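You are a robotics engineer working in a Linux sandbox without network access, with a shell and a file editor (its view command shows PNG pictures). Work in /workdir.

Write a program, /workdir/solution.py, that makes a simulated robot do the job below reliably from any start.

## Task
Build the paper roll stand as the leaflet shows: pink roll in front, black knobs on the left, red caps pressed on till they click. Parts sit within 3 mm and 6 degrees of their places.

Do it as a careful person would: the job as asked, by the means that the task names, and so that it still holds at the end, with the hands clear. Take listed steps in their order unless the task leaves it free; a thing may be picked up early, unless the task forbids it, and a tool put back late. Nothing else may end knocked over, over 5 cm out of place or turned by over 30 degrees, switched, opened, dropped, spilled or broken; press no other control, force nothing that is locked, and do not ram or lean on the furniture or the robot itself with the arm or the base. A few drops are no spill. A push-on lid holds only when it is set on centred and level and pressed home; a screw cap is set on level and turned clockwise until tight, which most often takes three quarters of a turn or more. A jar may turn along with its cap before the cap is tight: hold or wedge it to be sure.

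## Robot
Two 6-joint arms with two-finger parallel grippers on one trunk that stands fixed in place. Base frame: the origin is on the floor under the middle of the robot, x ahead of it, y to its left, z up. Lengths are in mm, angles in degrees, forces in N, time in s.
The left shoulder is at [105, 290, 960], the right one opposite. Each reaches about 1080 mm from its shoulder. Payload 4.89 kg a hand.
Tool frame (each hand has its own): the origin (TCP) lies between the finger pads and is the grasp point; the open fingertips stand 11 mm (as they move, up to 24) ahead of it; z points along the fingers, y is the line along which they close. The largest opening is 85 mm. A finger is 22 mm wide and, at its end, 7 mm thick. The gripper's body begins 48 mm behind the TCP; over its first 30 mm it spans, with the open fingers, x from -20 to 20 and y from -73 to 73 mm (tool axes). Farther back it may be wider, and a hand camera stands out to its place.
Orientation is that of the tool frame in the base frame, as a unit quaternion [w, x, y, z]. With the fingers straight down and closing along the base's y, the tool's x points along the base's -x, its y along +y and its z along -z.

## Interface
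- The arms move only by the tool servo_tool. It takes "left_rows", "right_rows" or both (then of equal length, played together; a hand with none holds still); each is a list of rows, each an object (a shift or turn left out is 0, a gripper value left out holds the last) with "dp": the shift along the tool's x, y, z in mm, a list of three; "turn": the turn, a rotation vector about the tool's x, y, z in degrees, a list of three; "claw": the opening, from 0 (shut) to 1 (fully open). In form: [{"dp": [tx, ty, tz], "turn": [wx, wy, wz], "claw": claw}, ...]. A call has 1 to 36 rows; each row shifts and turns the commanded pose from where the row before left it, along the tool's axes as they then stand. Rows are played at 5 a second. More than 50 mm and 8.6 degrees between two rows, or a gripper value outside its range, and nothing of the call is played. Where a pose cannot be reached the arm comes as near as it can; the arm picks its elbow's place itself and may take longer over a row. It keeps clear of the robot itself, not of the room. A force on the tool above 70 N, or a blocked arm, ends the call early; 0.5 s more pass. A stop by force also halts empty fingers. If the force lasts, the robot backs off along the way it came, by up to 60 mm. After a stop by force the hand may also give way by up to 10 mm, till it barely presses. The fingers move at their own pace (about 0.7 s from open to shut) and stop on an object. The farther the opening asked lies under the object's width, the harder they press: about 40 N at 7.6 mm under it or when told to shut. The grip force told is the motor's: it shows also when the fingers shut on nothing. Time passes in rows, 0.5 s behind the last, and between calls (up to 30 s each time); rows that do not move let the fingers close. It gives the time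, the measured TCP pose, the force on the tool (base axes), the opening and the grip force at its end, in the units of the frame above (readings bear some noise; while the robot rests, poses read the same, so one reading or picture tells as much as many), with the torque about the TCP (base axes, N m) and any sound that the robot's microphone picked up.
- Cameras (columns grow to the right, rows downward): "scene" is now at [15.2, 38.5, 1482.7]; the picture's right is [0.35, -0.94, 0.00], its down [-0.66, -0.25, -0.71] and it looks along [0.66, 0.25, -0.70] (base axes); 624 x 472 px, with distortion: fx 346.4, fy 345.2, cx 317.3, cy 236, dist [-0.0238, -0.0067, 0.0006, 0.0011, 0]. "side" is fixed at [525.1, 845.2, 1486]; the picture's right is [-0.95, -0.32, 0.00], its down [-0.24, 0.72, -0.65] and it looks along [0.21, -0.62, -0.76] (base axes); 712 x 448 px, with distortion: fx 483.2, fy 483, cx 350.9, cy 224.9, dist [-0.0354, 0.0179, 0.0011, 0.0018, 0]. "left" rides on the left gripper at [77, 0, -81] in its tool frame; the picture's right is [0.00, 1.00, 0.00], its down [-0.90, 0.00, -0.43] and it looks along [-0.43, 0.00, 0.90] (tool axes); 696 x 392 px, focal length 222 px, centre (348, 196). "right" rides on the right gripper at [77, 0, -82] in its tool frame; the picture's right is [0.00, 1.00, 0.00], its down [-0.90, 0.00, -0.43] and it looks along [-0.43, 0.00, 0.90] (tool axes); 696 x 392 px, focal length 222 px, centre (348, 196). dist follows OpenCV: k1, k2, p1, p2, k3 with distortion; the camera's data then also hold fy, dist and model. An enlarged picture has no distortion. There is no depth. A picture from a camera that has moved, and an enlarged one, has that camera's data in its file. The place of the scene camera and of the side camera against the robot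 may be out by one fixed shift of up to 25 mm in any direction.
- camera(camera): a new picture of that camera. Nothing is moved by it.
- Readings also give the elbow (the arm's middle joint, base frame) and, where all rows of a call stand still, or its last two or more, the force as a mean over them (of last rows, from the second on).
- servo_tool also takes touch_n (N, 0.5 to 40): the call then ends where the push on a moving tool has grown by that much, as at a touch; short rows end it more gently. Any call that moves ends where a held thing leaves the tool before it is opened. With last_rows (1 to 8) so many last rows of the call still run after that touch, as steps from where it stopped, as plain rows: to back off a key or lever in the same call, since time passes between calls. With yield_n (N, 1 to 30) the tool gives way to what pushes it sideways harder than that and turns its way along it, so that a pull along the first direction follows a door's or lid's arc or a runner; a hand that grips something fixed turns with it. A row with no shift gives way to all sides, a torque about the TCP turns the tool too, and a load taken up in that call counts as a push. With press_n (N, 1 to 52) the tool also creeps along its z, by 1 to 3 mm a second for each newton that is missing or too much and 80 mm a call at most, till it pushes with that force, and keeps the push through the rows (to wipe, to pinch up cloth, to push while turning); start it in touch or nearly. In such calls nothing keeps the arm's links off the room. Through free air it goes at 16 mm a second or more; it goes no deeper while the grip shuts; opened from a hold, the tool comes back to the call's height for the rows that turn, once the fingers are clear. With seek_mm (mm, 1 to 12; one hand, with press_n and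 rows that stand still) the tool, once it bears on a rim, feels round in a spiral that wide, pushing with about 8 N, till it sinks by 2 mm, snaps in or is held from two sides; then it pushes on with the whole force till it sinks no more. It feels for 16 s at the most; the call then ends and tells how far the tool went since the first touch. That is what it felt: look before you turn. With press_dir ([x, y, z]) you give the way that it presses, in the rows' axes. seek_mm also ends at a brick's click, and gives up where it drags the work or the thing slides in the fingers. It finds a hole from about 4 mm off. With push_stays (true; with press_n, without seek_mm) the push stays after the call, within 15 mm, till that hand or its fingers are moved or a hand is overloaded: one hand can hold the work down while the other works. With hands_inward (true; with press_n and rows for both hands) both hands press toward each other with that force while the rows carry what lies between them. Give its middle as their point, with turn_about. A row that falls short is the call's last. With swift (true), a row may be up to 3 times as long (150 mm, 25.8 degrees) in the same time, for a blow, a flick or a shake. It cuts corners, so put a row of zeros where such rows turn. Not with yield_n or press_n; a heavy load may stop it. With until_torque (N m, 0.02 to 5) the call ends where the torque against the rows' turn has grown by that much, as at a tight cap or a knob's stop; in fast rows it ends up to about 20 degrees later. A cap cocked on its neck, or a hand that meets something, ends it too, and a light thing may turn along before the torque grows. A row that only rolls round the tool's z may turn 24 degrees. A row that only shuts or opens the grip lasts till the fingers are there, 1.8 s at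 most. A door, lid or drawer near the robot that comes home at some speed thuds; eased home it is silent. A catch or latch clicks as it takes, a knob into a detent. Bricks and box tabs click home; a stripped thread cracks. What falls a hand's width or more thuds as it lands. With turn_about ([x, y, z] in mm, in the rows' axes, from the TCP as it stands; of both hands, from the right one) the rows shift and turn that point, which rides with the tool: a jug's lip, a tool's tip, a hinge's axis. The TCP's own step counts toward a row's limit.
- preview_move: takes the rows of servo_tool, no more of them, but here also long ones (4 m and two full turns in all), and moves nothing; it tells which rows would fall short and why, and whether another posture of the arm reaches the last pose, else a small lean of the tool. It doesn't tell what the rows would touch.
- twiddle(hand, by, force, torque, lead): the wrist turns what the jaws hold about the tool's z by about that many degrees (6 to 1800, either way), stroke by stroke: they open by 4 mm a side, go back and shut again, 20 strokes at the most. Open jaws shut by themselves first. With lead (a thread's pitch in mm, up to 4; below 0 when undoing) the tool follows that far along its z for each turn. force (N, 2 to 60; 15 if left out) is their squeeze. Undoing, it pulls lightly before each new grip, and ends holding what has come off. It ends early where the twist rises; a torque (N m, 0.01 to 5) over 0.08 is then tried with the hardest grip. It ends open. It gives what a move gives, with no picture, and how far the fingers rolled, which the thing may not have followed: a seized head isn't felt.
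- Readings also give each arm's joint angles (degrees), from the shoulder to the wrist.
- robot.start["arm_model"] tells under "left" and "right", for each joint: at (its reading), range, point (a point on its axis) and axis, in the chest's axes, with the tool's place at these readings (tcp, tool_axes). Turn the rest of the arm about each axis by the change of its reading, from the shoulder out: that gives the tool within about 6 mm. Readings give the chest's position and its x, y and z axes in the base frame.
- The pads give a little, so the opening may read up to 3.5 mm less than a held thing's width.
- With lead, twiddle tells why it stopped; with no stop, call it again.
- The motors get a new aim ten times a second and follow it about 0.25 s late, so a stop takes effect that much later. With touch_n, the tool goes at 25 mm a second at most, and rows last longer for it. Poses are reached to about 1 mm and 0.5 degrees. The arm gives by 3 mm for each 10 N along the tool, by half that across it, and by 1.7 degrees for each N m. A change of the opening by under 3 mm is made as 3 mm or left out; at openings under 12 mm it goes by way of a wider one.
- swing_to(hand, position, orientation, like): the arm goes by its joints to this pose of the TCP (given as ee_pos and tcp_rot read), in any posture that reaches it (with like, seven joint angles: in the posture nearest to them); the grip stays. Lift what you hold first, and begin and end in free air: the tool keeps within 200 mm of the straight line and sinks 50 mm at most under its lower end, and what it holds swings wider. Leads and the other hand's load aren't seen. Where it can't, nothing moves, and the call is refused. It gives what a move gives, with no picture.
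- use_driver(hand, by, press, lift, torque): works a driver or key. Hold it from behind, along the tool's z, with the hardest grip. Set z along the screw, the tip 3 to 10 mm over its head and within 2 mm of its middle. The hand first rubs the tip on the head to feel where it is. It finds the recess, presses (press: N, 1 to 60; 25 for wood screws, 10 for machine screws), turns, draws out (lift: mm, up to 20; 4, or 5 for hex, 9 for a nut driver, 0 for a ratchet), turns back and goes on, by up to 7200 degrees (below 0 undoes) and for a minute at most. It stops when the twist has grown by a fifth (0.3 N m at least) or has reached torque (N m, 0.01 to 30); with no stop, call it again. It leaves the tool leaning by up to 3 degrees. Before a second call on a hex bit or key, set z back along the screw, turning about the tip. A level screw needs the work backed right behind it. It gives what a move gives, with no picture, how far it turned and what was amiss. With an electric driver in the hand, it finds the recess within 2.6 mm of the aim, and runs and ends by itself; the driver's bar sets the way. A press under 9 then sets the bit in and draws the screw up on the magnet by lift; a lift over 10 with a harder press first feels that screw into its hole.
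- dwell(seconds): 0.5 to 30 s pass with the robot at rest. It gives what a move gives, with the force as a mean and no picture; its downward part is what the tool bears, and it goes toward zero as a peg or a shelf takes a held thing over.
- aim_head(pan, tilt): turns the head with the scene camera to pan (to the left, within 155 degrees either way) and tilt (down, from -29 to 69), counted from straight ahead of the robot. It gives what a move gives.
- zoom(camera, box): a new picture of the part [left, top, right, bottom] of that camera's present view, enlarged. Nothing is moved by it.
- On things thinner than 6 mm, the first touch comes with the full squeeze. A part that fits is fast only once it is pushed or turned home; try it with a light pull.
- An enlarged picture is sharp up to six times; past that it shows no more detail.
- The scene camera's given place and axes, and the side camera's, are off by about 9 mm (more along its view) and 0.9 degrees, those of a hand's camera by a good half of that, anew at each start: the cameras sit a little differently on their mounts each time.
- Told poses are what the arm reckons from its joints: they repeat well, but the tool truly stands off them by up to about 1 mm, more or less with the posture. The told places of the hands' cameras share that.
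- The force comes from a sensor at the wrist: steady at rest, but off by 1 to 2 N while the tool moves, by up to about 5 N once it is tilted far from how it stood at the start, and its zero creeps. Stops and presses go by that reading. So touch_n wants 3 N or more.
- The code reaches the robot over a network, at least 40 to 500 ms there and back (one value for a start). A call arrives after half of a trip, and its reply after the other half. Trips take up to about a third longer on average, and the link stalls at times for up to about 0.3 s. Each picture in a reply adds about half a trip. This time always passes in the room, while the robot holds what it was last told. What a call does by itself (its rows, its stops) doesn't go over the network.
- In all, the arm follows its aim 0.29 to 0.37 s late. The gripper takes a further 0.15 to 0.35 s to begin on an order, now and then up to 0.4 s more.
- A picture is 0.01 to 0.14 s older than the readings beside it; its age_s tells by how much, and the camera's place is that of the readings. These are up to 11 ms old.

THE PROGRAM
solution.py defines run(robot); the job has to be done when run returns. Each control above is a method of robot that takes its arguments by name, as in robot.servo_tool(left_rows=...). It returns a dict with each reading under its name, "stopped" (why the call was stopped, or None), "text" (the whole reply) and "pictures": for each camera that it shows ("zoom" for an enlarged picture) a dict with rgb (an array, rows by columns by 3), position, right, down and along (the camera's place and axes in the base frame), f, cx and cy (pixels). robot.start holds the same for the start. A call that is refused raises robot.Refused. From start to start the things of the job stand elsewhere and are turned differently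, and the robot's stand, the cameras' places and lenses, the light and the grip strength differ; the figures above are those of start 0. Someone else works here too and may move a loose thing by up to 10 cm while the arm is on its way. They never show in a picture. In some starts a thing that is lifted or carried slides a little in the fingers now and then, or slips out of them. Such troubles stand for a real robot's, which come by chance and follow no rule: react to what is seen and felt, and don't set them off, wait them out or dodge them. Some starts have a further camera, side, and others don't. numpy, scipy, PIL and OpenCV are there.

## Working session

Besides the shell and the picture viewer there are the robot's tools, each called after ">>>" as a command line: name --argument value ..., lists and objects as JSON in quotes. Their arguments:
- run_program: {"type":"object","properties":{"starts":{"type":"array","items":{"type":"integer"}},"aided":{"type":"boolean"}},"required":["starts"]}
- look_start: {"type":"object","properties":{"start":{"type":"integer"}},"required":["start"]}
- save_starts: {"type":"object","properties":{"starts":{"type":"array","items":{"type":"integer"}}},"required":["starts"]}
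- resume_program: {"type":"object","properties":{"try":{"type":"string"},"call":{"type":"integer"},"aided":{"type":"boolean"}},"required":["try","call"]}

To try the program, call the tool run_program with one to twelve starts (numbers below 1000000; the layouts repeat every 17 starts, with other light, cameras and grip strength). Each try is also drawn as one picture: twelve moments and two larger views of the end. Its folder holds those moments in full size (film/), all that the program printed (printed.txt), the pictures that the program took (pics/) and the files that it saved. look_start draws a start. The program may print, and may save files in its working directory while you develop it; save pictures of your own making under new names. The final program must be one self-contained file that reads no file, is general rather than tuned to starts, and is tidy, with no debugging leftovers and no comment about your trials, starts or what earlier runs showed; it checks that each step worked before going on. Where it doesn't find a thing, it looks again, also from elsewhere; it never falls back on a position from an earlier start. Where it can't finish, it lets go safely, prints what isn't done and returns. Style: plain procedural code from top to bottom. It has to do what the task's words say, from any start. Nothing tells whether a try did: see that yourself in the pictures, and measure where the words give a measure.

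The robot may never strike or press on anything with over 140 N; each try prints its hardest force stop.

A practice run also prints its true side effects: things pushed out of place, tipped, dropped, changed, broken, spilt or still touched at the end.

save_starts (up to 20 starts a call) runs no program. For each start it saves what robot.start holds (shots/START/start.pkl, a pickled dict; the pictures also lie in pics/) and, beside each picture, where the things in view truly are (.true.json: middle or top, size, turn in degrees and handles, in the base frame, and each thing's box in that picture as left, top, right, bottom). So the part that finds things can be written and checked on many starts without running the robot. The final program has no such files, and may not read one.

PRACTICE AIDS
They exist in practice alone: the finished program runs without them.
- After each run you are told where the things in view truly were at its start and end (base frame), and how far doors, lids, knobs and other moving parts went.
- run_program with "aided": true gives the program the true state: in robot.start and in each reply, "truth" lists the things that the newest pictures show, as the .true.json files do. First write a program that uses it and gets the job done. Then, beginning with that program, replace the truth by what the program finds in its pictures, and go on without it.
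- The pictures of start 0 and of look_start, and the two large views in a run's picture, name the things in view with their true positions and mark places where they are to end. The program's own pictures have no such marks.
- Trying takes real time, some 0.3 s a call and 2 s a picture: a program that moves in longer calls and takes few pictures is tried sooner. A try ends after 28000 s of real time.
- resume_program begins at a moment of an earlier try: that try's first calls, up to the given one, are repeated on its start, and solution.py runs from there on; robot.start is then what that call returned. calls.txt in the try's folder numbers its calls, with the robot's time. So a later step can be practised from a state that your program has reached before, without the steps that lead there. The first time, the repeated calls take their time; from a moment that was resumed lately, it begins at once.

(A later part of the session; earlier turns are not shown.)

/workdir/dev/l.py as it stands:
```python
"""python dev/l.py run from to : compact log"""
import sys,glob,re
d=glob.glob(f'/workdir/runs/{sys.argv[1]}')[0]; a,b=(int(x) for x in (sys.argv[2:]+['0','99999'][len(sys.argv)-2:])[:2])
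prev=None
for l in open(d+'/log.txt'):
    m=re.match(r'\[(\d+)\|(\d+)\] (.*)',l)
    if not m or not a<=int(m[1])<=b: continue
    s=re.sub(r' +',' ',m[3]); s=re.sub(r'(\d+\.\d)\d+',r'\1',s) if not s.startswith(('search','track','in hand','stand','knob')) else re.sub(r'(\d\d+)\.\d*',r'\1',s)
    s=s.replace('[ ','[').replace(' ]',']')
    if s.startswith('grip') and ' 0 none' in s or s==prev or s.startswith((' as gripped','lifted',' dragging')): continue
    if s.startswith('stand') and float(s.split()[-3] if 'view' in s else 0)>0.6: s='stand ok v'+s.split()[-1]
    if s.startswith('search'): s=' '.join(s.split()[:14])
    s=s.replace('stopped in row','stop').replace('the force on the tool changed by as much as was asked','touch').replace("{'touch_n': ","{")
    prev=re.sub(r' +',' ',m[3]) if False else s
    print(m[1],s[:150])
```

```bash
cd /workdir; ls runs | tail -12; wc -l src/*.py; python dev/l.py runs/030_start112 | head -150
```

```text
029_start114
029_start115
029_start117
029_start118
029_start128
029_start130
030_start112
030_start113
030_start117
030_start128
030_start130
030_start143
   219 src/a_shapes.py
   195 src/b_motion.py
   289 src/c_vision.py
   202 src/d_search.py
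   276 src/e_looking.py
   537 src/f_handling.py
   179 src/g_stand.py
   351 src/h_rolls.py
    38 src/y_dev.py
   178 src/z_main.py
  2464 totalTraceback (most recent call last):
  File "/workdir/dev/l.py", line 3, in <module>
    d=glob.glob(f'/workdir/runs/{sys.argv[1]}')[0]; a,b=(int(x) for x in (sys.argv[2:]+['0','99999'][len(sys.argv)-2:])[:2])
      ~~~~~~~~~~~~~~~~~~~~~~~~~~~~~~~~~~~~~~~~~^^^
IndexError: list index out of range
```

```bash
cd /workdir; cat src/g_stand.py; cat src/z_main.py
```

```text
# ---------------------------------------------------------------- moving the stand within reach

FORK_SLANT = 31  # between a bar and the line of the fingers when both touch it


def footprint_gaps(poses, skip=()):
    """For each pose of the base, its distance from the things that lie round it."""
    things = [apply(p['T'], SKIN[p['kind']]) for name, p in W['parts'].items() if name not in ['base', *W['built'], *skip]]
    points = np.vstack(things)
    points = points[(points[:, 2] < W['table'] + 45) & (norm(points - pose_of('base')[:3, 3], axis=1) < 480)]
    points = points[np.unique(np.floor(points[:, :2] / 6) @ [1, 1000], return_index=True)[1]]
    return np.array([(abs(apply(inv(T), points)[:, :2]) - [115, 100]).max(1).min() for T in poses])


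def handles(angle):
    """Holds for moving the stand, in its frame: (tool pose, cost, opening, width to shut on or None).

    To slide it, the fingers pinch a bar or the rim.  A pinch does not bear the twist that turning takes,
    so for that the open fingers straddle a bar at a slant, like a fork.
    """
    bars = [inv(pose_of('base')) @ pose_of(name) for name in W['built'] if KIND[name] == 'bar']
    if angle:
        slant = turn(Z, np.sign(angle) * (90 - FORK_SLANT - 5))
        return [(shift(T[:3, 3] + [x, 0, 0]) @ slant @ G, abs(x) / 30, 60, None) for T in bars for x in (0, -12, 12)
                for G, _ in pinch(60, (0, 0, 9), -Z, Y, 0)]
    if bars:
        return [(T @ G, cost, 24, 12) for T in bars for lean in (0, -20, 20) for x in (0, -30, 30)
                for G, cost in pinch(12, (x, 0, 11), leaning(lean, X), Y, abs(lean) / 10 + abs(x) / 30)]
    return [(G, cost, 32, 21.5) for s in BOTH for lean in (0, -15, 15) for y in (0, -45, 45) for G, cost in
            pinch(21.5, (104.2 * s, y, 24.5 + abs(lean) / 7), leaning(lean, Y), X, abs(lean) / 8 + abs(y) / 20)]


def choose_handle(hand, start, goal, angle):
    path = [start] + spaced(start, goal, 25)
    options = []
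    for G, cost, opening, width in handles(angle):
        if abs(np.diff([posture(hand, T @ G)[1] for T in path])).max() < 90:
            options.append((cost + max(reach_cost(hand, T @ G) for T in path), G, opening, width))
    for cost, G, opening, width in sorted(options, key=lambda option: option[0]):
        if cost < np.inf and clearance(hand, pose_of('base') @ G, opening, (), 8) > 0.5:
            return G, opening, width
    return None


def drag(hand, to=None, angle=0):
    """Slides the stand's middle to a place, or turns the stand about its middle."""
    def goal():
        return pose_of('base') @ turn(Z, angle) if angle else shift(to - pose_of('base')[:3, 3]) @ pose_of('base')

    start = pose_of('base')
    handle = choose_handle(hand, start, goal(), angle)
    if handle is None:
        raise Trouble('there is no hold on the stand')
    G, opening, width = handle
    log('drag', start[:2, 3], heading(start[:, 0]), '->', to, angle, 'grip', G[:3, 3], G[:3, 2])  # DEV
    hover(hand, lambda: raised(hand, pose_of('base') @ G, 75), 60)
    if apart(start, pose_of('base'))[0] > 15:
        raise Trouble('the stand has been moved')
    grip = pose_of('base') @ G
    slide(hand, raised(hand, grip, 40), opening=opening)
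    if slide(hand, grip, 5, touch_n=6) and apart(W[hand]['T'], grip)[0] > 3:
        raise Trouble('the fingers met something on their way to the stand')
    if width:
        close_on(hand, width)
    else:
        G = G @ turn(Z, -np.sign(angle) * 5)
    end = goal() @ turn(Z, 3 * np.sign(angle))
    poses = [T @ G for T in spaced(pose_of('base'), end, 10)]
    for _ in range(25):
        batch, poses = poses[:12], poses[12:]
        if play(hand, batch, loaded=True):
            poses = batch[np.argmin([sum(apart(T, W[hand]['T'])) for T in batch]) + 1:] + poses
        log('   dragging', W[hand]['force'], W['reply'][hand + '_wrist_torque'], W[hand]['opening'], *apart(W[hand]['T'], W[hand]['aim']))  # DEV
        if not poses or norm(W[hand]['force']) > 35:
            break
    pose = W[hand]['T'] @ inv(G)
    set_stand(shift(*pose[:2, 3], W['table']) @ turn(Z, heading(pose[:, 0])))
    eased = W[hand]['T'] @ turn(Z, np.sign(angle) * 5)
    if play(hand, [eased], loaded=True):
        play(hand, [eased], loaded=True)
    let_go(hand, 12 if width else 0, 75)
    set_fingers(hand, 60)
    if not track_stand(snap(hand)):
        find_stand(hand)


def stand_moves(hand, goal):
    """Free moves that take the stand to the goal: a slide, a turn and a slide, as far as they are needed."""
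    start = pose_of('base')
    angle = wrap(heading(goal[:, 0]) - heading(start[:, 0]))
    spots = [start[:3, 3]] + [goal[:3, 3] + [x, y, 0] for x in range(-60, 61, 20) for y in range(-60, 61, 20)]
    spots.sort(key=lambda p: 1.5 * norm(p - goal[:3, 3]) + norm(p - start[:3, 3]))
    least = min(6, footprint_gaps([start])[0] - 1)
    for spot in spots[:30] if abs(angle) > 3 else [goal[:3, 3]]:
        A, B = shift(spot - start[:3, 3]) @ start, shift(spot - goal[:3, 3]) @ goal
        legs = [(start, A, 0, least), (A, B, angle, 18), (B, goal, 0, 6)]
        legs = [leg for leg in legs if max(apart(*leg[:2])) > 3]
        if all(footprint_gaps(spaced(a, b, 12)).min() > gap and choose_handle(hand, a, b, turning)
               for a, b, turning, gap in legs):
            return [(b[:3, 3], turning) for a, b, turning, gap in legs]
    return None


def shortfall(T, needs):
    """How badly the hands reach what they need with the stand at T; needs are (hand, tool poses on the stand)."""
    worst = 0
    for hand, tools in needs:
        options = sorted(((reach_cost(hand, T @ G) + cost, T @ G) for G, cost in tools), key=lambda option: option[0])
        worst = max(worst, next((cost for cost, tool in options
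                                 if cost == np.inf or wrist_clearance(hand, tool, KIND, 8) > 2), np.inf))
        if worst == np.inf:
            break
    return worst


def stand_places(needs, yaws, skip):
    """The best poses for the stand with their costs, as if the skipped things were gone; yaws come with a cost."""
    table = W['table frame']
    here = (inv(table) @ pose_of('base'))[:3, 3]
    efforts = sorted((np.hypot(x - here[0], y - here[1]) / 40 + cost, x, y, yaw) for yaw, cost in yaws
                     for x in range(-180, 181, 15) for y in range(30, int(W['extent'][0][1]) + 85, -15))
    goals = [table @ shift(x, y, 0) @ turn(Z, yaw) for _, x, y, yaw in efforts]
    ranked = []
    for (effort, *_), T, gap in zip(efforts, goals, footprint_gaps(goals, skip)):
        if gap > 10 and (len(ranked) < 30 or effort < ranked[29][0]):
            ranked.append((effort + shortfall(T, needs) + max(0, 45 - gap) / 10, T))
            ranked.sort(key=lambda item: item[0])
    return ranked[:30] or [(np.inf, None)]


def make_way(bar, goal):
    """Moves a bar aside that lies where the stand is to go."""
    W['parts']['way'] = {'kind': 'base', 'T': goal}
    spots = free_spots(bar, np.eye(4))
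    del W['parts']['way']
    move_to_table(bar, bar_grips(), spots)


def leaves_room(T):
    """Whether there is room to thread a roll with the stand at T."""
    here = pose_of('base')
    set_stand(T)
    spots = lanes_for(ROLLS[0], NAMES['spindle'][0])
    set_stand(here)
    return bool(spots)


def bring_within_reach(needs, for_rolls):
    """Slides the stand, no farther than it takes, to where the needs are in reach.

    For the rolls it must also face the robot and leave room to thread them.
    """
    hand = W['hands'][0]
    bar = min(NAMES['bar'], key=lambda name: norm(middle_of(name) - middle_of('base')))
    for _ in range(4):
        stand = pose_of('base')
        yaw = heading((inv(W['table frame']) @ stand)[:, 0])
        now = np.inf if for_rolls and (abs(yaw) > 35 or not leaves_room(stand)) else shortfall(stand, needs)
        if now < 6:
            return
        yaws = [0, -15, 15, -30, 30] + [yaw] * int(abs(yaw) < 30) if for_rolls else [yaw]
        yaws = [(a, abs(wrap(a - yaw)) / 15 + for_rolls * abs(a) / 30) for a in yaws]
        places = stand_places(needs, yaws, ())
        cost, goal = stand_places(needs, yaws, [bar])[0] if bar not in W['built'] else places[0]
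        log('stand cost', now, places[0][0], cost)  # DEV
        if cost + 5 < min(now, places[0][0]):
            make_way(bar, goal)
            places = stand_places(needs, yaws, ())
        for cost, goal in places:
            moves = cost < now - 2 and stand_moves(hand, goal)
            if moves and (not for_rolls or leaves_room(goal)):
                break
        else:
            return
        take_over(hand)
        for to, angle in moves:
            drag(hand, to, angle)


# ---------------------------------------------------------------- the job

ATTEMPTS = 10  # at each step


def start_up(robot):
    W.update(robot=robot, parts={}, built=[], places={}, threaded={}, lost=[], table=740.0,
             model=robot.start['arm_model'], chest=np.array(robot.start['chest position']))
    for hand in HANDS:
        W[hand] = {'load': {}, 'samples': 1, 'mount': MOUNT}
    take_in(robot.start)
    for hand in HANDS:
        W[hand]['aim'] = W[hand]['T']


def free_hands():
    """Puts back what the hands hold and lifts them off the work."""
    for hand in HANDS:
        arm = W[hand]
        if arm['load']:
            try:
                slide(hand, raised(hand, arm['aim'], max(0, 30 - room_at(hand, arm['aim']))), 8)
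                lay_down(hand, next(iter(arm['load'])), arm['taken from'])
            except Trouble:
                W['lost'] += list(arm['load'])
                if arm['load']:
                    slide(hand, shift(0, 0, W['table'] - arm['T'][2, 3]) @ arm['aim'], 5, touch_n=4)
        if arm['load'] or arm['T'][2, 3] < W['table'] + 150:
            let_go(hand, 8 if arm['load'] or arm['opening'] > 2 else 0, W['table'] + 170 - arm['T'][2, 3])


def seek(name, views, spots, sure):
    """Looks in the views for a part, however it lies; a spindle may stick in a roll."""
    W['parts'].pop(name, None)
    for roll in ROLLS if KIND[name] == 'spindle' else ():
        if W['threaded'].get(roll, name) == name and roll in W['parts'] and find_knob(roll, name, views) is not None:
            W['threaded'][roll] = name
            return True
    if search(name, views, spots, max(0.45, GOOD_FIT[KIND[name]]), True, sure):
        W['threaded'] = {roll: spindle for roll, spindle in W['threaded'].items() if spindle != name}
    return name in W['parts']


def views_over(hand, targets, height, points=None):
    """Pictures from above those of the targets that the hand can get over."""
    views = []
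    for target in targets:
        try:
            views.append(look_from_above(hand, target, height, points=points))
        except Trouble:
            continue
    return views


def flank_views(hand, name):
    """Enlarged pictures of a part from both its sides."""
    T, middle = pose_of(name), middle_of(name)
    axes = turn(Z, heading(T[:, int(KIND[name] == 'side')]))
    ends = middle + apply(axes, list(itertools.product((-130, 0, 130), (-35, 35), [0])))
    return views_over(hand, middle + apply(axes, [(0, -140, 0), (0, 140, 0)]), 240, ends)


def is_still_there(name, views):
    return track(name, views, far=0) and colour_agrees(KIND[name], pose_of(name), views, 0)


def find_again(hand):
    """Seeks the lost parts, and any that they have knocked, from more and more places."""
    table, last, views = W['table frame'], middle_of(W['lost'][0]), []
    here = shift(*(last - table[:3, 3])[:2], 0) @ table
    near = [name for name in KIND if name not in ['base', *W['built'], *W['lost']] and norm((middle_of(name) - last)[:2]) < 170]
    missing = set(W['lost'])
    for origin, radius, offsets in ((here, 220, [(60, 20), (-60, -100)]), (here, 360, [(190, -60), (-190, 0)]),
                                    (table, 600, [(-330, -90), (-110, -120), (110, -120), (330, -90)])):
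        views += views_over(hand, apply(origin, [(x, y, 0) for x, y in offsets]), 280)
        if not views:
            continue
        old = {name: W['parts'].pop(name) for name in missing}
        old.update({name: W['parts'].pop(name) for name in near if not is_still_there(name, views)})
        spots = spots_in_front(origin[:3, 3], radius)
        for name in filter(old.get, KIND):
            if seek(name, views, spots[outside(spots) < 130], 0.65):
                views += flank_views(hand, name)
                seek(name, views, spots_round(apply(pose_of(name), CORE[KIND[name]][0]), 25, 3), 0.9)
        missing, near = old.keys() - W['parts'].keys(), []
        W['parts'].update({name: old[name] for name in missing})
        if not missing:
            break
    mark_neighbours()
    W['lost'] = [name for name in W['lost'] if name in missing and not (views and is_still_there(name, views))]
    if W['lost']:
        raise Trouble(f"{W['lost'][0]} was not found")


def take_stock():
    """After a mishap: finds the stand and whatever is not where it was, and gets that clear for a grip."""
    hand = W['hands'][0]
    take_over(hand)
    find_stand(hand)
    for _ in range(3):
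        loose = [name for name in W['lost'] if name not in [*W['built'], *W['threaded'].values()]]
        if W['lost']:
            find_again(hand)
        stuck = [name for name in loose if not able_hands(name, holds(name), [(pose_of(name), 0)], riders_of(name))]
        if not stuck:
            return
        if not on_table(stuck[0]) and [roll for roll in ROLLS if roll in W['built']] == ROLLS[:1]:
            dig_out(stuck[0])
        else:
            slide_free(stuck[0])
        take_over(hand)


def persist(step, *arguments):
    for attempt in range(ATTEMPTS):
        try:
            if attempt:
                free_hands()
            if attempt and 'hands' in W:
                take_stock()
            return step(*arguments)
        except Trouble as trouble:
            log('TROUBLE', trouble)  # DEV
            print(f'{step.__name__}: {trouble}')
            if attempt == ATTEMPTS - 1 or DEV.get('strict'):  # DEV
                raise  # DEV
            if attempt == ATTEMPTS - 1:
                raise


def frame_needs():
    hand = W['hands'][0]
    return [(hand, [(shift(s * SIDE_X, 0, SIDE_Z) @ G, cost) for G, cost in side_grips()]) for s in BOTH] + [
        (hand, [(shift(0, s * BAR_Y, BAR_Z) @ G, cost) for G, cost in bar_grips()]) for s in BOTH]


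def roll_needs():
    return [(W['hands'][0], [(shift(0, AXLE_Y, AXLE_Z + 50) @ G, cost) for G, cost in roll_grips()[:42]])]


def check_stand():
    """Measures the finished stand, but for the bars: the rolls hide them, and they were measured as they went in."""
    names = [name for name in W['built'] if KIND[name] != 'bar']
    out = [name for name, off in zip(names, inspect(W['hands'][0], names)) if off > 3]
    if out:
        raise Trouble('out of place: ' + ', '.join(out))


def build():
    persist(survey)
    persist(bring_within_reach, frame_needs(), False)
    for s in BOTH:
        persist(build_in, 'side', shift(s * SIDE_X, 0, SIDE_Z), side_grips(), 14)
    for s in (1, -1):
        persist(build_in, 'bar', shift(0, s * BAR_Y, BAR_Z), bar_grips(), 20)
    save_state('frame')  # DEV
    persist(bring_within_reach, cap_needs() + roll_needs(), True)
    save_state('moved')  # DEV
    persist(hang_rolls)
    save_state('rolls')  # DEV
    for roll in ('brown roll', 'pink roll'):
        persist(press_cap, roll)
    save_state('caps')  # DEV
    take_over(W['hands'][0])
    for roll in ('brown roll', 'pink roll'):
        persist(centre, roll)
    persist(check_stand)


def run(robot):
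    start_up(robot)
    try:
        build()
        print('The stand is built.')
    except Trouble as trouble:
        left_out = [name for name in KIND if name not in ['base', *W['built']]]
        print(f'Not finished: {trouble}.  Parts not built in:', ', '.join(left_out) or 'none')
        free_hands()
```

```bash
cd /workdir; python dev/l.py 030_start112 | cut -c1-220 | head -150
```

```text
0 search base [900 217 740] up [0. 0. 1.] [0.93 0.93 0.93 0.93 0.93
5 camera left [4.4 2.6 2.9] [0.0 0.1 0.0] 0.9
5 camera right [2.0 -0.8 -10.1] [-0.0 -0.2 0.0] 0.9
20 search base [902 217 740] up [0. 0. 1.] [0.85 0.85 0.85 0.85 0.73
20 table 739.2
20 search bar 1 [749 266 739] up [0. 0. 1.] [0.85 0.82 0.65]
20 search bar 2 [691 169 739] up [0. 0. 1.] [0.82]
20 search pink roll [908 526 774] up [0. 0. 1.] [0.82 0.82 0.38 0.37
20 search side 1 [849 52 739] up [0. 0. 1.] [0.8 0.8 0.72 0.71
20 search side 2 [787 -11 739] up [0. 0. 1.] [0.8 0.8 0.46 0.44
20 search brown roll [906 451 774] up [0. 0. 1.] [0.87 0.86 0.43 0.39
20 search spindle 1 [735 601 761] up [0. 0. 1.] [0.76 0.76 0.76 0.76
20 search spindle 2 [783 605 761] up [0. 0. 1.] [0.67 0.67 0.67 0.55
20 search cap 1 [932 -58 739] up [1. 0. 0.] [0.81 0.74 0.31]
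20 search cap 2 [796 -123 739] up [1. 0. 0.] [0.74 0.31]
20 track base [0. -0. 0.] [0. 0. 0.] 0.94 view 3
20 track bar 1 [0. -0. 0.] [0. 0. -0.] 0.85 view 3
20 track bar 2 [-0. 0. 0.] [0. 0. -0.] 0.82 view 3
20 track pink roll [-0. -0. -0.] [0. 0. 0.] 0.88 view 3
20 track side 1 [0. -0. 0.] [0. 0. 0.] 0.8 view 3
20 track side 2 [0. -0. 0.] [0. 0. -0.] 0.8 view 3
20 track brown roll [-0. -0. -0.] [0. 0. -0.] 0.87 view 3
20 track spindle 1 [-0. 0. 0.] [0. 0. 0.] 0.76 view 3
20 track spindle 2 [-0. 0. 0.] [0. 0. -0.] 0.67 view 3
20 track cap 1 [0. 0. -0.] [0. 0. 0.] 0.81 view 3
20 track cap 2 [0. -0. 0.] [-0. -0. -0.] 0.74 view 3
54 label 1.0 0.2 0.2 view 8
54 stand cost inf 7.14 3.65
58 drag [903.2 217.6] -97.7 -> [875.5 236.5 739.2] 0 grip [-104.2 0. 36.5] [0. 0. -1.]
62 stand ok v9
66  left {6} [916.7 320.9 787.6] F [-0.6 1. 2.4] w 32.5 stop 8 (left hand): touch
66 TROUBLE the fingers met something on their way to the stand
74 stand [-0.3 -1.64 1.74] [0.23 -0.91 -0.92] 0.11 view 10
74 stand [12 17 0.2] [-0.02 0.14 -0.63] 0.6 view 10
74 stand ok v10
74 stand cost inf 8.58 5.07
81 drag [952.7 197.1] -98.3 -> [875.5 236.5 739.6] 0 grip [-104.2 -3.1 38.3] [0. 0.2 -0.9]
84 stand ok v11
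88  left {6} [964.6 299.9 777.7] F [0.2 0.5 -0.3] w 31.9 
90 closed 21.7 F [0.8 3.4 -0.5] 36.3
100 stand ok v12
100 grip side 1 36 0.1 [0. 0. 88.1] z [0. 0. -1.] room 8 8
100 grip side 2 40 0.1 [0. 0. 88.1] z [0. 0. -1.] room 5.5 8
100 grip side 1 36 0.1 [0. 0. 88.1] z [0. 0. -1.] room 8 8
106 track side 1 [0.37 -0.03 0.] [0. 0. 0.03] 0.78 view 13
111  left {6} [848.9 52.4 827.9] F [0. -0.1 0.1] w 30.8 
113 closed 19.9 F [-1. 0.3 2.] 32.9
121 stand ok v14
121 stand ok v14
123 stand ok v15
123 in hand side 1 [-0.11 -0. -0.18] [-0. -0.06 -0.] 0.84 view 15
128  left {5} [896.9 317.3 837.9] F [-0.6 0. 0.2] w 19.9 stop 8 (left hand): touch
128 seat side 1 0 [-0.2 0.1 -0.2] [-0.6 0. 0.2]
134 stand ok v16
137 stand ok v17
137 track side 1 [-0.13 0.33 0.09] [0.08 0.09 0.12] 0.86 view 16
137 misfits {'side 1': 0.3}
137 grip side 2 30 0.1 [0. 0. 88.1] z [0. 0. -1.] room 8 8
137 grip side 2 10 6.9 [0. 7.1 85.8] z [0.5 -0.0 -0.8] room 8 8
137 grip side 2 30 0.1 [0. 0. 88.1] z [0. 0. -1.] room 8 8
137 grip side 2 10 6.9 [0. 7.1 85.8] z [0.5 -0.0 -0.8] room 8 8
137 grip side 2 30 0.1 [0. 0. 88.1] z [0. 0. -1.] room 8 8
137 grip side 2 10 6.9 [0. 7.1 85.8] z [0.5 -0.0 -0.8] room 8 8
139 grip side 2 30 0.1 [0. 0. 88.1] z [0. 0. -1.] room 8 8
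143 track side 2 [0.03 0.26 0.] [0. 0. -0.] 0.88 view 18
147  left {6} [787.8 -11.4 826.7] F [0.4 0.2 0.1] w 31.2 
149 closed 19.9 F [-0.5 0.3 2.4] 31.5
154 stand ok v19
154 in hand side 2 [-0.24 0. -0.05] [-0. 0.06 -0.] 0.86 view 19
158  left {5} [888.3 151.9 837.1] F [-0.4 0.3 0.1] w 19.9 stop 8 (left hand): touch
158 seat side 2 0 [0.1 -0.1 0.3] [-0.4 0.3 0.1]
165 stand ok v20
168 stand ok v21
168 track side 2 [-0.06 -0. -0.01] [0.02 -0.02 -0.11] 0.9 view 20
168 misfits {'side 2': 0.2}
168 TROUBLE neither hand can take bar 1 where it is to go
175 stand ok v22
182 track bar 2 [0.19 0.16 0.] [0. 0. -0.02] 0.94 view 23
182 search bar 1 [749 266 739] up [0. 0. 1.] [0.93 0.93 0.92 0.7
188 search bar 1 [749 266 738] up [0. 0.02 1.] [0.94 0.94 0.94 0.94
188 grip bar 1 174 0.8 [0. 0. 28.8] z [0.0 -0. -1.] room 5.7 5.7
188 grip bar 1 50 3.0 [48.1 0. 30.3] z [0.0 0.2 -0.9] room 5.3 5.3
188 TROUBLE neither hand can take bar 1 where it is to go
202 stand ok v27
208 track bar 2 [0.03 -0.07 0.] [0. 0. 0.] 0.92 view 28
208 search bar 1 [749 266 739] up [0. 0. 1.] [0.96 0.95 0.7 0.69
215 search bar 1 [749 266 739] up [0. 0. 1.] [0.85 0.85 0.85 0.82
215 grip bar 1 174 0.8 [0. 0. 28.8] z [0. 0. -1.] room 6.5 6.5
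215 grip bar 1 48 3.0 [-61.1 0. 30.3] z [0.0 0.2 -0.9] room 6.0 6.0
215 TROUBLE neither hand can take bar 1 where it is to go
228 stand ok v32
234 track bar 2 [-0.24 -0.05 0.] [0. 0. 0.07] 0.91 view 33
234 search bar 1 [749 266 739] up [0. 0. 1.] [0.93 0.93 0.68 0.68
241 search bar 1 [749 266 739] up [0. 0. 1.] [0.81 0.81 0.81 0.8
241 grip bar 1 174 0.8 [0. 0. 28.8] z [0. 0. -1.] room 6.5 6.5
241 grip bar 1 48 3.0 [-61.1 0. 30.3] z [0.0 0.2 -0.9] room 6.0 6.0
241 TROUBLE neither hand can take bar 1 where it is to go
255 stand ok v37
261 track bar 2 [0.19 0.12 0.] [0. 0. -0.13] 0.92 view 38
261 search bar 1 [749 266 739] up [0. 0. 1.] [0.93 0.93 0.68 0.68
268 search bar 1 [749 266 739] up [0. 0. 1.] [0.9 0.9 0.9 0.9
268 grip bar 1 174 0.8 [0. 0. 28.8] z [0. 0. -1.] room 6.5 6.5
268 grip bar 1 48 3.0 [-61.1 0. 30.3] z [0.0 0.2 -0.9] room 6.0 6.0
268 TROUBLE neither hand can take bar 1 where it is to go
281 stand ok v42
287 track bar 2 [-0.01 -0.14 0.] [0. 0. 0.08] 0.87 view 43
287 search bar 1 [749 266 739] up [0. 0. 1.] [0.95 0.95 0.71 0.7
294 search bar 1 [749 266 739] up [0. 0. 1.] [0.86 0.86 0.86 0.86
294 grip bar 1 174 0.8 [0. 0. 28.8] z [0. 0. -1.] room 6.5 6.5
294 grip bar 1 48 3.0 [-61.1 0. 30.3] z [0.0 0.2 -0.9] room 6.0 6.0
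294 TROUBLE neither hand can take bar 1 where it is to go
307 stand ok v47
314 track bar 2 [0.28 0.24 0.] [0. 0. -0.02] 0.89 view 48
314 search bar 1 [749 266 739] up [0. 0. 1.] [0.84 0.83 0.63 0.62
321 search bar 1 [749 266 739] up [0. 0. 1.] [0.89 0.89 0.89 0.82
321 grip bar 1 174 0.8 [0. 0. 28.8] z [0. 0. -1.] room 6.5 6.5
321 grip bar 1 48 3.0 [-61.1 0. 30.3] z [0.0 0.2 -0.9] room 6.0 6.0
321 TROUBLE neither hand can take bar 1 where it is to go
334 stand ok v52
340 track bar 2 [-0.07 -0.15 0.] [0. 0. -0.02] 0.93 view 53
340 search bar 1 [749 266 739] up [0. 0. 1.] [0.96 0.95 0.7 0.7
347 search bar 1 [749 266 739] up [0. 0. 1.] [0.89 0.89 0.85 0.66
347 grip bar 1 174 0.8 [0. 0. 28.8] z [0. 0. -1.] room 6.5 6.5
347 grip bar 1 48 3.0 [-61.1 0. 30.3] z [0.0 0.2 -0.9] room 6.0 6.0
347 TROUBLE neither hand can take bar 1 where it is to go
360 stand ok v57
366 track bar 2 [-0.46 0.16 0.] [0. 0. 0.08] 0.9 view 58
366 search bar 1 [749 266 739] up [0. 0. 1.] [0.96 0.96 0.71 0.71
373 search bar 1 [749 266 739] up [0. 0. 1.] [0.82 0.82 0.82 0.79
373 grip bar 1 174 0.8 [0. 0. 28.8] z [0. 0. -1.] room 6.5 6.5
373 grip bar 1 48 3.0 [-61.1 0. 30.3] z [0.0 0.2 -0.9] room 6.0 6.0
373 TROUBLE neither hand can take bar 1 where it is to go
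386 stand ok v62
393 track bar 2 [0.03 -0.31 0.] [0. 0. -0.07] 0.94 view 63
393 search bar 1 [749 266 739] up [0. 0. 1.] [0.92 0.92 0.67 0.66
400 search bar 1 [749 266 739] up [0. 0. 1.] [0.91 0.91 0.91 0.91
400 grip bar 1 174 0.8 [0. 0. 28.8] z [0. 0. -1.] room 6.5 6.5
400 grip bar 1 48 3.0 [-61.1 0. 30.3] z [0.0 0.2 -0.9] room 6.0 6.0
400 TROUBLE neither hand can take bar 1 where it is to go
```

```bash
cd /workdir; cat src/b_motion.py; cat src/a_shapes.py
```

```text
# ---------------------------------------------------------------- the arms

HANDS = ('left', 'right')
UPPER_ARM, FOREARM, WRIST_OFFSET, WRIST_LINK, WRIST_TO_TCP, HOUSING = 425, 392, 134, 100, 242, 68
NEAREST = 300  # of the wrist to the shoulder's axis


def other(hand):
    return HANDS[hand == 'left']


def shoulder(hand):
    return np.array(W['model'][hand]['point'][0]) + W['chest']


def posture(hand, T):
    """Reach to spare, the roll of the last joint, and the places of the wrist's three housings."""
    side = 1 if hand == 'left' else -1
    z = T[:3, 2]
    wrist = T[:3, 3] - WRIST_TO_TCP * z
    out = wrist - shoulder(hand)
    pan = np.arctan2(out[1], out[0]) + side * np.arcsin(min(1, WRIST_OFFSET / norm(out[:2])))
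    ahead, across = np.array([np.cos(pan), np.sin(pan), 0]), np.array([-np.sin(pan), np.cos(pan), 0])
    link = np.cross(z, across)
    if norm(link) < 0.35:
        return -100.0, 0.0, [wrist]
    link = unit(link)
    joint = out - WRIST_LINK * link
    spare = UPPER_ARM + FOREARM - np.hypot(joint @ ahead, joint[2]) if norm(out[:2]) > NEAREST else -100.0
    roll = np.degrees(np.arctan2(np.cross(T[:3, 0], link) @ z, -link @ T[:3, 0]))
    return spare, roll, [wrist, wrist - WRIST_LINK * link, wrist - WRIST_LINK * link + side * WRIST_OFFSET * across]


def spare_reach(hand, T):
    spare, roll = posture(hand, T)[:2]
    return min(spare, 2 * (170 - abs(roll)))


def drawn_in(hand, T, spare=10):
    """The pose T, brought toward the shoulder if it lies out of reach, or away from it if it lies too near."""
    out = (apply(T, [0, 0, -WRIST_TO_TCP]) - shoulder(hand)) * [1, 1, 0]
    T = shift(unit(out) * max(0, NEAREST + 1 - norm(out))) @ T
    for _ in range(6):
        lack = spare - posture(hand, T)[0]
        if lack < 0.5 or lack == spare + 100:
            break
        T = shift(unit((shoulder(hand) - T[:3, 3]) * [1, 1, 0]) * lack) @ T
    return T


def wrist_clearance(hand, T, skip, limit):
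    housings = np.array(posture(hand, T)[2])
    return min(gap_to_parts(housings, skip, limit + HOUSING), housings[:, 2].min() - W['table']) - HOUSING


def clearance(hand, T, opening, skip=(), limit=40.0):
    """The least distance of the gripper and the wrist from the table and the known things."""
    points = apply(T, hand_skin(opening))
    return min(gap_to_parts(points, skip, limit), wrist_clearance(hand, T, skip, limit), points[:, 2].min() - W['table'] + 2)


def take_in(reply):
    if 'left_ee_pos' not in reply:
        return reply
    W['reply'] = reply
    for hand in HANDS:
        w, x, y, z = reply[hand + '_tcp_rot']
        T = shift(reply[hand + '_ee_pos'])
        T[:3, :3] = Rotation.from_quat([x, y, z, w]).as_matrix()
        arm = W[hand]
        arm.update(T=T, opening=reply[hand + '_gripper_width'], force=np.array(reply[hand + '_force'], float))
        for name, in_hand in arm['load'].items():
            W['parts'][name]['T'] = T @ in_hand
    return reply


def call(control, **arguments):
    try:
        reply = take_in(getattr(W['robot'], control)(**arguments))
    except W['robot'].Refused as refusal:
        raise Trouble(f'{control} was refused: {refusal}')
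    dev_call(control, arguments, reply)  # DEV
    return reply


def rows_for(start, poses):
    rows = []
    for T in poses:
        step = inv(start) @ T
        rows.append({'dp': step[:3, 3].tolist(), 'turn': rotvec(step).tolist()})
        start = T
    return rows


def settle_aim(hand, weight):
    """Rows start from the commanded pose, which is not told: keep an estimate of it near the readings."""
    arm = W[hand]
    error = inv(arm['aim']) @ arm['T']
    arm['aim'] = arm['aim'] @ shift(weight * error[:3, 3]) @ turn(rotvec(error), weight)


def check_load(hand):
    arm = W[hand]
    if arm['load'] and arm['opening'] < arm['held width'] - 4.5:
        names, arm['load'] = list(arm['load']), {}
        W['lost'] += names
        raise Trouble(f'{names[0]} slipped out of the fingers')


def play(hand, poses, opening=None, loaded=False, **options):
    """Moves the tool through closely spaced poses; returns why it was stopped, if it was."""
    arm = W[hand]
    poses = list(poses) + [poses[-1]] * (0 if options else 2)
    for first in range(0, len(poses), 36):
        batch = poses[first:first + 36]
        rows = rows_for(arm['aim'], batch)
        if opening is not None:
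            rows[0]['claw'] = float(np.clip(opening / 85, 0, 1))
        reply = call('servo_tool', **{hand + '_rows': rows}, **options)
        arm['aim'] = batch[-1]
        if reply['stopped'] or 'press_n' in options:
            arm['aim'], arm['samples'] = arm['T'], 0
        check_load(hand)
        if reply['stopped'] or 'press_n' in options:
            return reply['stopped']
    if not loaded:
        far_off = apart(arm['aim'], arm['T'])[0] > 3
        arm['samples'] = 1 if far_off else min(arm['samples'] + 1, 6)
        settle_aim(hand, 1 / arm['samples'])
    return None


def spaced(A, B, step, extra_turn=0):
    length, angle = apart(A, B)
    angle = abs(extra_turn) + angle
    return between(A, B, int(max(length / step, angle / min(7, step / 4), 0.5) + 0.999), extra_turn)


def slide(hand, T, step=20.0, **options):
    """Straight to T."""
    return play(hand, spaced(W[hand]['aim'], T, step), **options)


def set_fingers(hand, opening):
    call('servo_tool', **{hand + '_rows': [{'claw': float(np.clip(opening / 85, 0, 1))}, {}, {}]})


def room_at(hand, T, opening=None):
    """Clearance of the hand, as it is and with that opening, and of what it carries, with the tool at T."""
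    load, now = W[hand]['load'], W[hand]['opening']
    room = clearance(hand, T, now, load, 25)
    if opening is not None and abs(opening - now) > 3:
        room = min(room, clearance(hand, T, opening, load, 25))
    for name, in_hand in load.items():
        points = apply(T @ in_hand, SKIN[W['parts'][name]['kind']][::3])
        room = min(room, gap_to_parts(points, [*load, 'leaflet'], 25), points[:, 2].min() - W['table'])
    return room


def route(hand, goal, opening):
    """Legs up, across and down to the goal, no higher than it takes to keep clear of the known things."""
    start = W[hand]['aim']
    ends = min(room_at(hand, start, opening), room_at(hand, goal, opening))
    step = 28 if W[hand]['load'] or goal[2, 3] < W['table'] + 200 else 45
    lowest = min(start[2, 3], goal[2, 3])
    for rise in (0, 30, 60, 90, 130, 170, 220, 280):
        up, over = (drawn_in(hand, shift(0, 0, max(0, lowest + rise - T[2, 3])) @ T, 5) for T in (start, goal))
        for extra_turn in (0, 360, -360):
            across = [drawn_in(hand, T, 5) for T in spaced(up, over, step * 0.8, extra_turn)]
            across = [T for A, B in zip([up] + across, across) for T in spaced(A, B, step * 1.01)]
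            spares, rolls = np.array([posture(hand, T)[:2] for T in [start] + across + [goal]]).T
            if abs(np.diff(rolls)).max() < 90 and abs(rolls[1:]).max() < 173 and spares[1:].min() > 0:
                break
        else:
            continue
        wanted = min(18, ends - 1) if rise == 0 else 18
        if all(room_at(hand, T, opening) > wanted for T in [up] + across):
            legs = [spaced(start, up, step), across, spaced(over, goal, step)]
            if all(room_at(hand, T, opening) > min(5, ends - 1) for T in legs[0] + legs[2]):
                return [leg for leg, a in zip(legs, (start, up, over)) if max(apart(a, leg[-1])) > 0.2]
    raise Trouble(f'no clear way for the {hand} hand')


def travel(hand, goal, opening=None):
    """Goes to the goal through free air."""
    legs = route(hand, goal, opening)
    for leg in legs:
        if play(hand, leg, opening):
            raise Trouble(f'the {hand} hand was stopped on its way')
    if not legs and opening is not None:
        set_fingers(hand, opening)
    if apart(W[hand]['T'], goal)[0] > 8:
        raise Trouble(f'the {hand} hand fell short of its goal')


"""Builds the paper roll stand: sides, bars, pink roll, brown roll, caps.

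Lengths are in mm, angles in degrees, forces in N.  Poses are 4x4 matrices in the robot's base frame.
The stand's own frame has its origin under the middle of the base board, x to the right and y to the back.
"""
import itertools

import cv2
import numpy as np
from scipy.ndimage import map_coordinates
from scipy.spatial import ConvexHull
from scipy.spatial.transform import Rotation


class Trouble(Exception):
    """A step did not work out."""


W = {}  # what is known in this run: the robot, its readings, the parts


# ---------------------------------------------------------------- poses

X, Y, Z = np.eye(3)
inv = np.linalg.inv
norm = np.linalg.norm


def unit(v):
    v = np.asarray(v, float)
    return v / np.maximum(norm(v, axis=-1, keepdims=True), 1e-9)


def shift(*v):
    T = np.eye(4)
    T[:3, 3] = np.ravel(v)
    return T


def turn(axis, angle=1.0):
    T = np.eye(4)
    T[:3, :3] = Rotation.from_rotvec(np.radians(angle) * np.asarray(axis, float)).as_matrix()
    return T


def frame(origin, z, y):
    """The pose at origin with its z along z and its y as near to y as it can be."""
    z = unit(z)
    y = unit(y - z * np.dot(y, z))
    T = shift(origin)
    T[:3, :3] = np.c_[np.cross(y, z), y, z]
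    return T


def apply(T, points):
    return np.asarray(points, float) @ T[:3, :3].T + T[:3, 3]


def rotvec(T):
    return np.degrees(Rotation.from_matrix(T[:3, :3]).as_rotvec())


def heading(v):
    return np.degrees(np.arctan2(v[1], v[0]))


def wrap(angle, period=360):
    return (angle + period / 2) % period - period / 2


def apart(A, B):
    """Distance and angle between two poses."""
    return norm(A[:3, 3] - B[:3, 3]), norm(rotvec(inv(A) @ B))


def between(A, B, count, extra_turn=0):
    """Poses from A (left out) to B; the turn about the vertical may be made longer by extra_turn."""
    q = Rotation.from_matrix(B[:3, :3] @ A[:3, :3].T).as_quat()
    yaw = wrap(2 * np.degrees(np.arctan2(q[2], q[3])))
    lean = rotvec(turn(Z, -yaw) @ B @ inv(A))
    poses = []
    for t in np.arange(1, count + 1) / count:
        T = turn(Z, t * (yaw + extra_turn)) @ turn(lean, t) @ A
        T[:3, 3] = A[:3, 3] + t * (B[:3, 3] - A[:3, 3])
        poses.append(T)
    return poses


# ---------------------------------------------------------------- shapes of the parts and of the gripper

def box(x0, x1, y0, y1, z0, z1):
    low, high = np.array([x0, y0, z0], float), np.array([x1, y1, z1], float)
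    return None, (low + high) / 2, abs(high - low) / 2


def rod(axis, start, end, radius):
    half = np.full(3, float(radius))
    half[axis] = abs(end - start) / 2
    return axis, np.eye(3)[axis] * (start + end) / 2, half


BOTH = (-1, 1)
SOLIDS = {
    'base': [box(-115, 115, -100, 100, 0, 10), box(-72.6, 72.6, -100, 100, 0, 24)]
    + [box(93.4 * s, 115 * s, -100, 100, 0, 24) for s in BOTH]
    + [box(-115, 115, 85.4 * s, 100 * s, 0, 24) for s in BOTH],
    'side': [box(-10, 10, -w, w, 0, top) for w, top in ((85, 33), (64.5, 45), (55, 68), (25.3, 95))]
    + [box(-10, 10, a * s, b * s, 0, top) for a, b, top in ((77.5, 85, 45), (42.7, 55, 95)) for s in BOTH],
    'bar': [box(-106, 106, -6, 6, 8, 22), box(-72.4, 72.4, -6, 6, 0, 22)]
    + [box(93.6 * s, 106 * s, -6, 6, 0, 22) for s in BOTH],
    'pink': [rod(0, -70, 70, 26)],
    'brown': [rod(0, -70, 70, 26)],
    'spindle': [rod(0, -20, 0, 13), rod(0, -1, 202, 8)],
    'cap': [rod(0, 0, 22, 13)],
    'rest': [box(-60, 60, -40, 40, 0, 6)] + [box(48 * s, 60 * s, -40, 40, 0, 22) for s in BOTH],
    'cradle': [box(-50, 50, -72, 72, 0, 20)],
    'leaflet': [box(-400, 400, 15 * k, 200, 0, 45 * (k + 1)) for k in range(6)],
    'neighbours': [box(0, 300, -300, 300, 0, 100)],
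}
SIDE_PROFILE = [(23.05, 95), (25.35, 90.5), (25.35, 72.3), (29.7, 68), (38.3, 68), (42.65, 72.3), (42.65, 90.5),
                (44.95, 95), (55, 95), (55, 45), (63.5, 45), (64.5, 43.5), (64.5, 33), (77.5, 33), (77.5, 43.5),
                (78.5, 45), (85, 45), (85, 0.6)]
BAR_PROFILE = [(106, 22), (106, 0), (94.6, 0), (93.6, 2), (93.6, 8), (72.4, 8), (72.4, 2), (71.4, 0)]
WIDTH = {'side': 20, 'bar': 12, 'pink': 52, 'brown': 52, 'spindle': 16, 'cap': 26}
POST = 50.7  # the width of the post between a side's slots

SIDE_X, SIDE_Z = 83, 10  # the places of the parts in the stand's frame
BAR_Y, BAR_Z = 71, 35
AXLE_Y, AXLE_Z = 34, 86
KNOB_X, CAP_X = -95, 95


def fingertip(opening):
    """How far the fingertips stand ahead of the TCP."""
    return np.sqrt(57.15 ** 2 - (opening / 2 - 5.2) ** 2) - 32.8


def gripper_solids(opening):
    h, tip = opening / 2, fingertip(opening)
    solids = [box(-15, 15, -42, 42, -105, -52), rod(2, -200, -101, 39), box(-55, -30, -13, 13, -121, -83)]
    for s in BOTH:
        solids += [box(-11, 11, s * h, s * (h + 7.3), tip - 37.5, tip),
                   box(-7.5, 7.5, s * (h + 6), s * (h + 13.7), tip - 37.5, tip - 6.5),
                   box(-14, 14, s * (h + 1), s * (h + 32), tip - 52, tip - 35),
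                   box(-19, 19, s * 9, s * max(h + 32, 67), -95, tip - 45)]
    return solids


def skin(solids, fine=5.0):
    """Points on the surfaces of solids, closer together on small ones."""
    points = []
    for axis, centre, half in solids:
        gap = fine * (1 if half.min() < 8 else 2.2)
        grid = np.stack(np.meshgrid(*[np.linspace(-1, 1, int(np.ceil(2 * h / gap)) + 1) for h in half]), -1)
        grid = grid[abs(grid).max(-1) == 1]
        if axis is not None:
            across = np.arange(3) != axis
            grid[:, across] = unit(grid[:, across]) * abs(grid[:, across]).max(1, keepdims=True)
        points.append(centre + grid * half)
    return np.vstack(points)


SKIN = {kind: skin(solids) for kind, solids in SOLIDS.items()}
BOUNDS = {kind: (points.min(0), points.max(0)) for kind, points in SKIN.items()}
HAND_SKIN = {}


def hand_skin(opening):
    key = int(round(opening))
    if key not in HAND_SKIN:
        HAND_SKIN[key] = skin(gripper_solids(key) + [box(35, 98, -13, 13, -116, -84)])
    return HAND_SKIN[key]


def distance(solids, points):
    """Signed distance from points to the nearest of the solids."""
    nearest = np.full(len(points), np.inf)
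    for axis, centre, half in solids:
        p = points - centre
        d = abs(p) - half
        if axis is not None:
            d = np.c_[d[:, axis], norm(np.delete(p, axis, 1), axis=1) - half[axis - 1]]
        nearest = np.minimum(nearest, norm(np.maximum(d, 0), axis=1) + np.minimum(d.max(1), 0))
    return nearest


def blocked(solids, eye, points, grow):
    """For each point, whether one of the solids, grown by that much, lies between it and the eye."""
    ray = points - eye
    ray[abs(ray) < 1e-9] = 1e-9
    hit = np.zeros(len(points), bool)
    for axis, centre, half in solids:
        start, size = eye - centre, half + grow
        a, b = (-size - start) / ray, (size - start) / ray
        enter, leave = np.minimum(a, b).max(1), np.maximum(a, b).min(1)
        if axis is not None:
            o, d = np.delete(start, axis), np.delete(ray, axis, 1)
            length = (d * d).sum(1)
            middle = -(d @ o) / length
            room = middle ** 2 - (o @ o - size[axis - 1] ** 2) / length
            root = np.sqrt(np.maximum(room, 0))
            enter, leave = np.maximum(enter, middle - root), np.minimum(leave, middle + root)
        hit |= (enter < leave) & (enter < 1) & (leave > 0)
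    return hit


def gap_to_parts(points, skip=(), limit=40.0):
    """The least distance from points to the known things, at most limit."""
    least = limit
    for name, part in W['parts'].items():
        if name not in skip:
            local = apply(inv(part['T']), points)
            low, high = BOUNDS[part['kind']]
            near = ((local > low - least) & (local < high + least)).all(1) if least > 0 else np.ones(len(local), bool)
            if near.any():
                least = min(least, distance(SOLIDS[part['kind']], local[near]).min())
    return least
```

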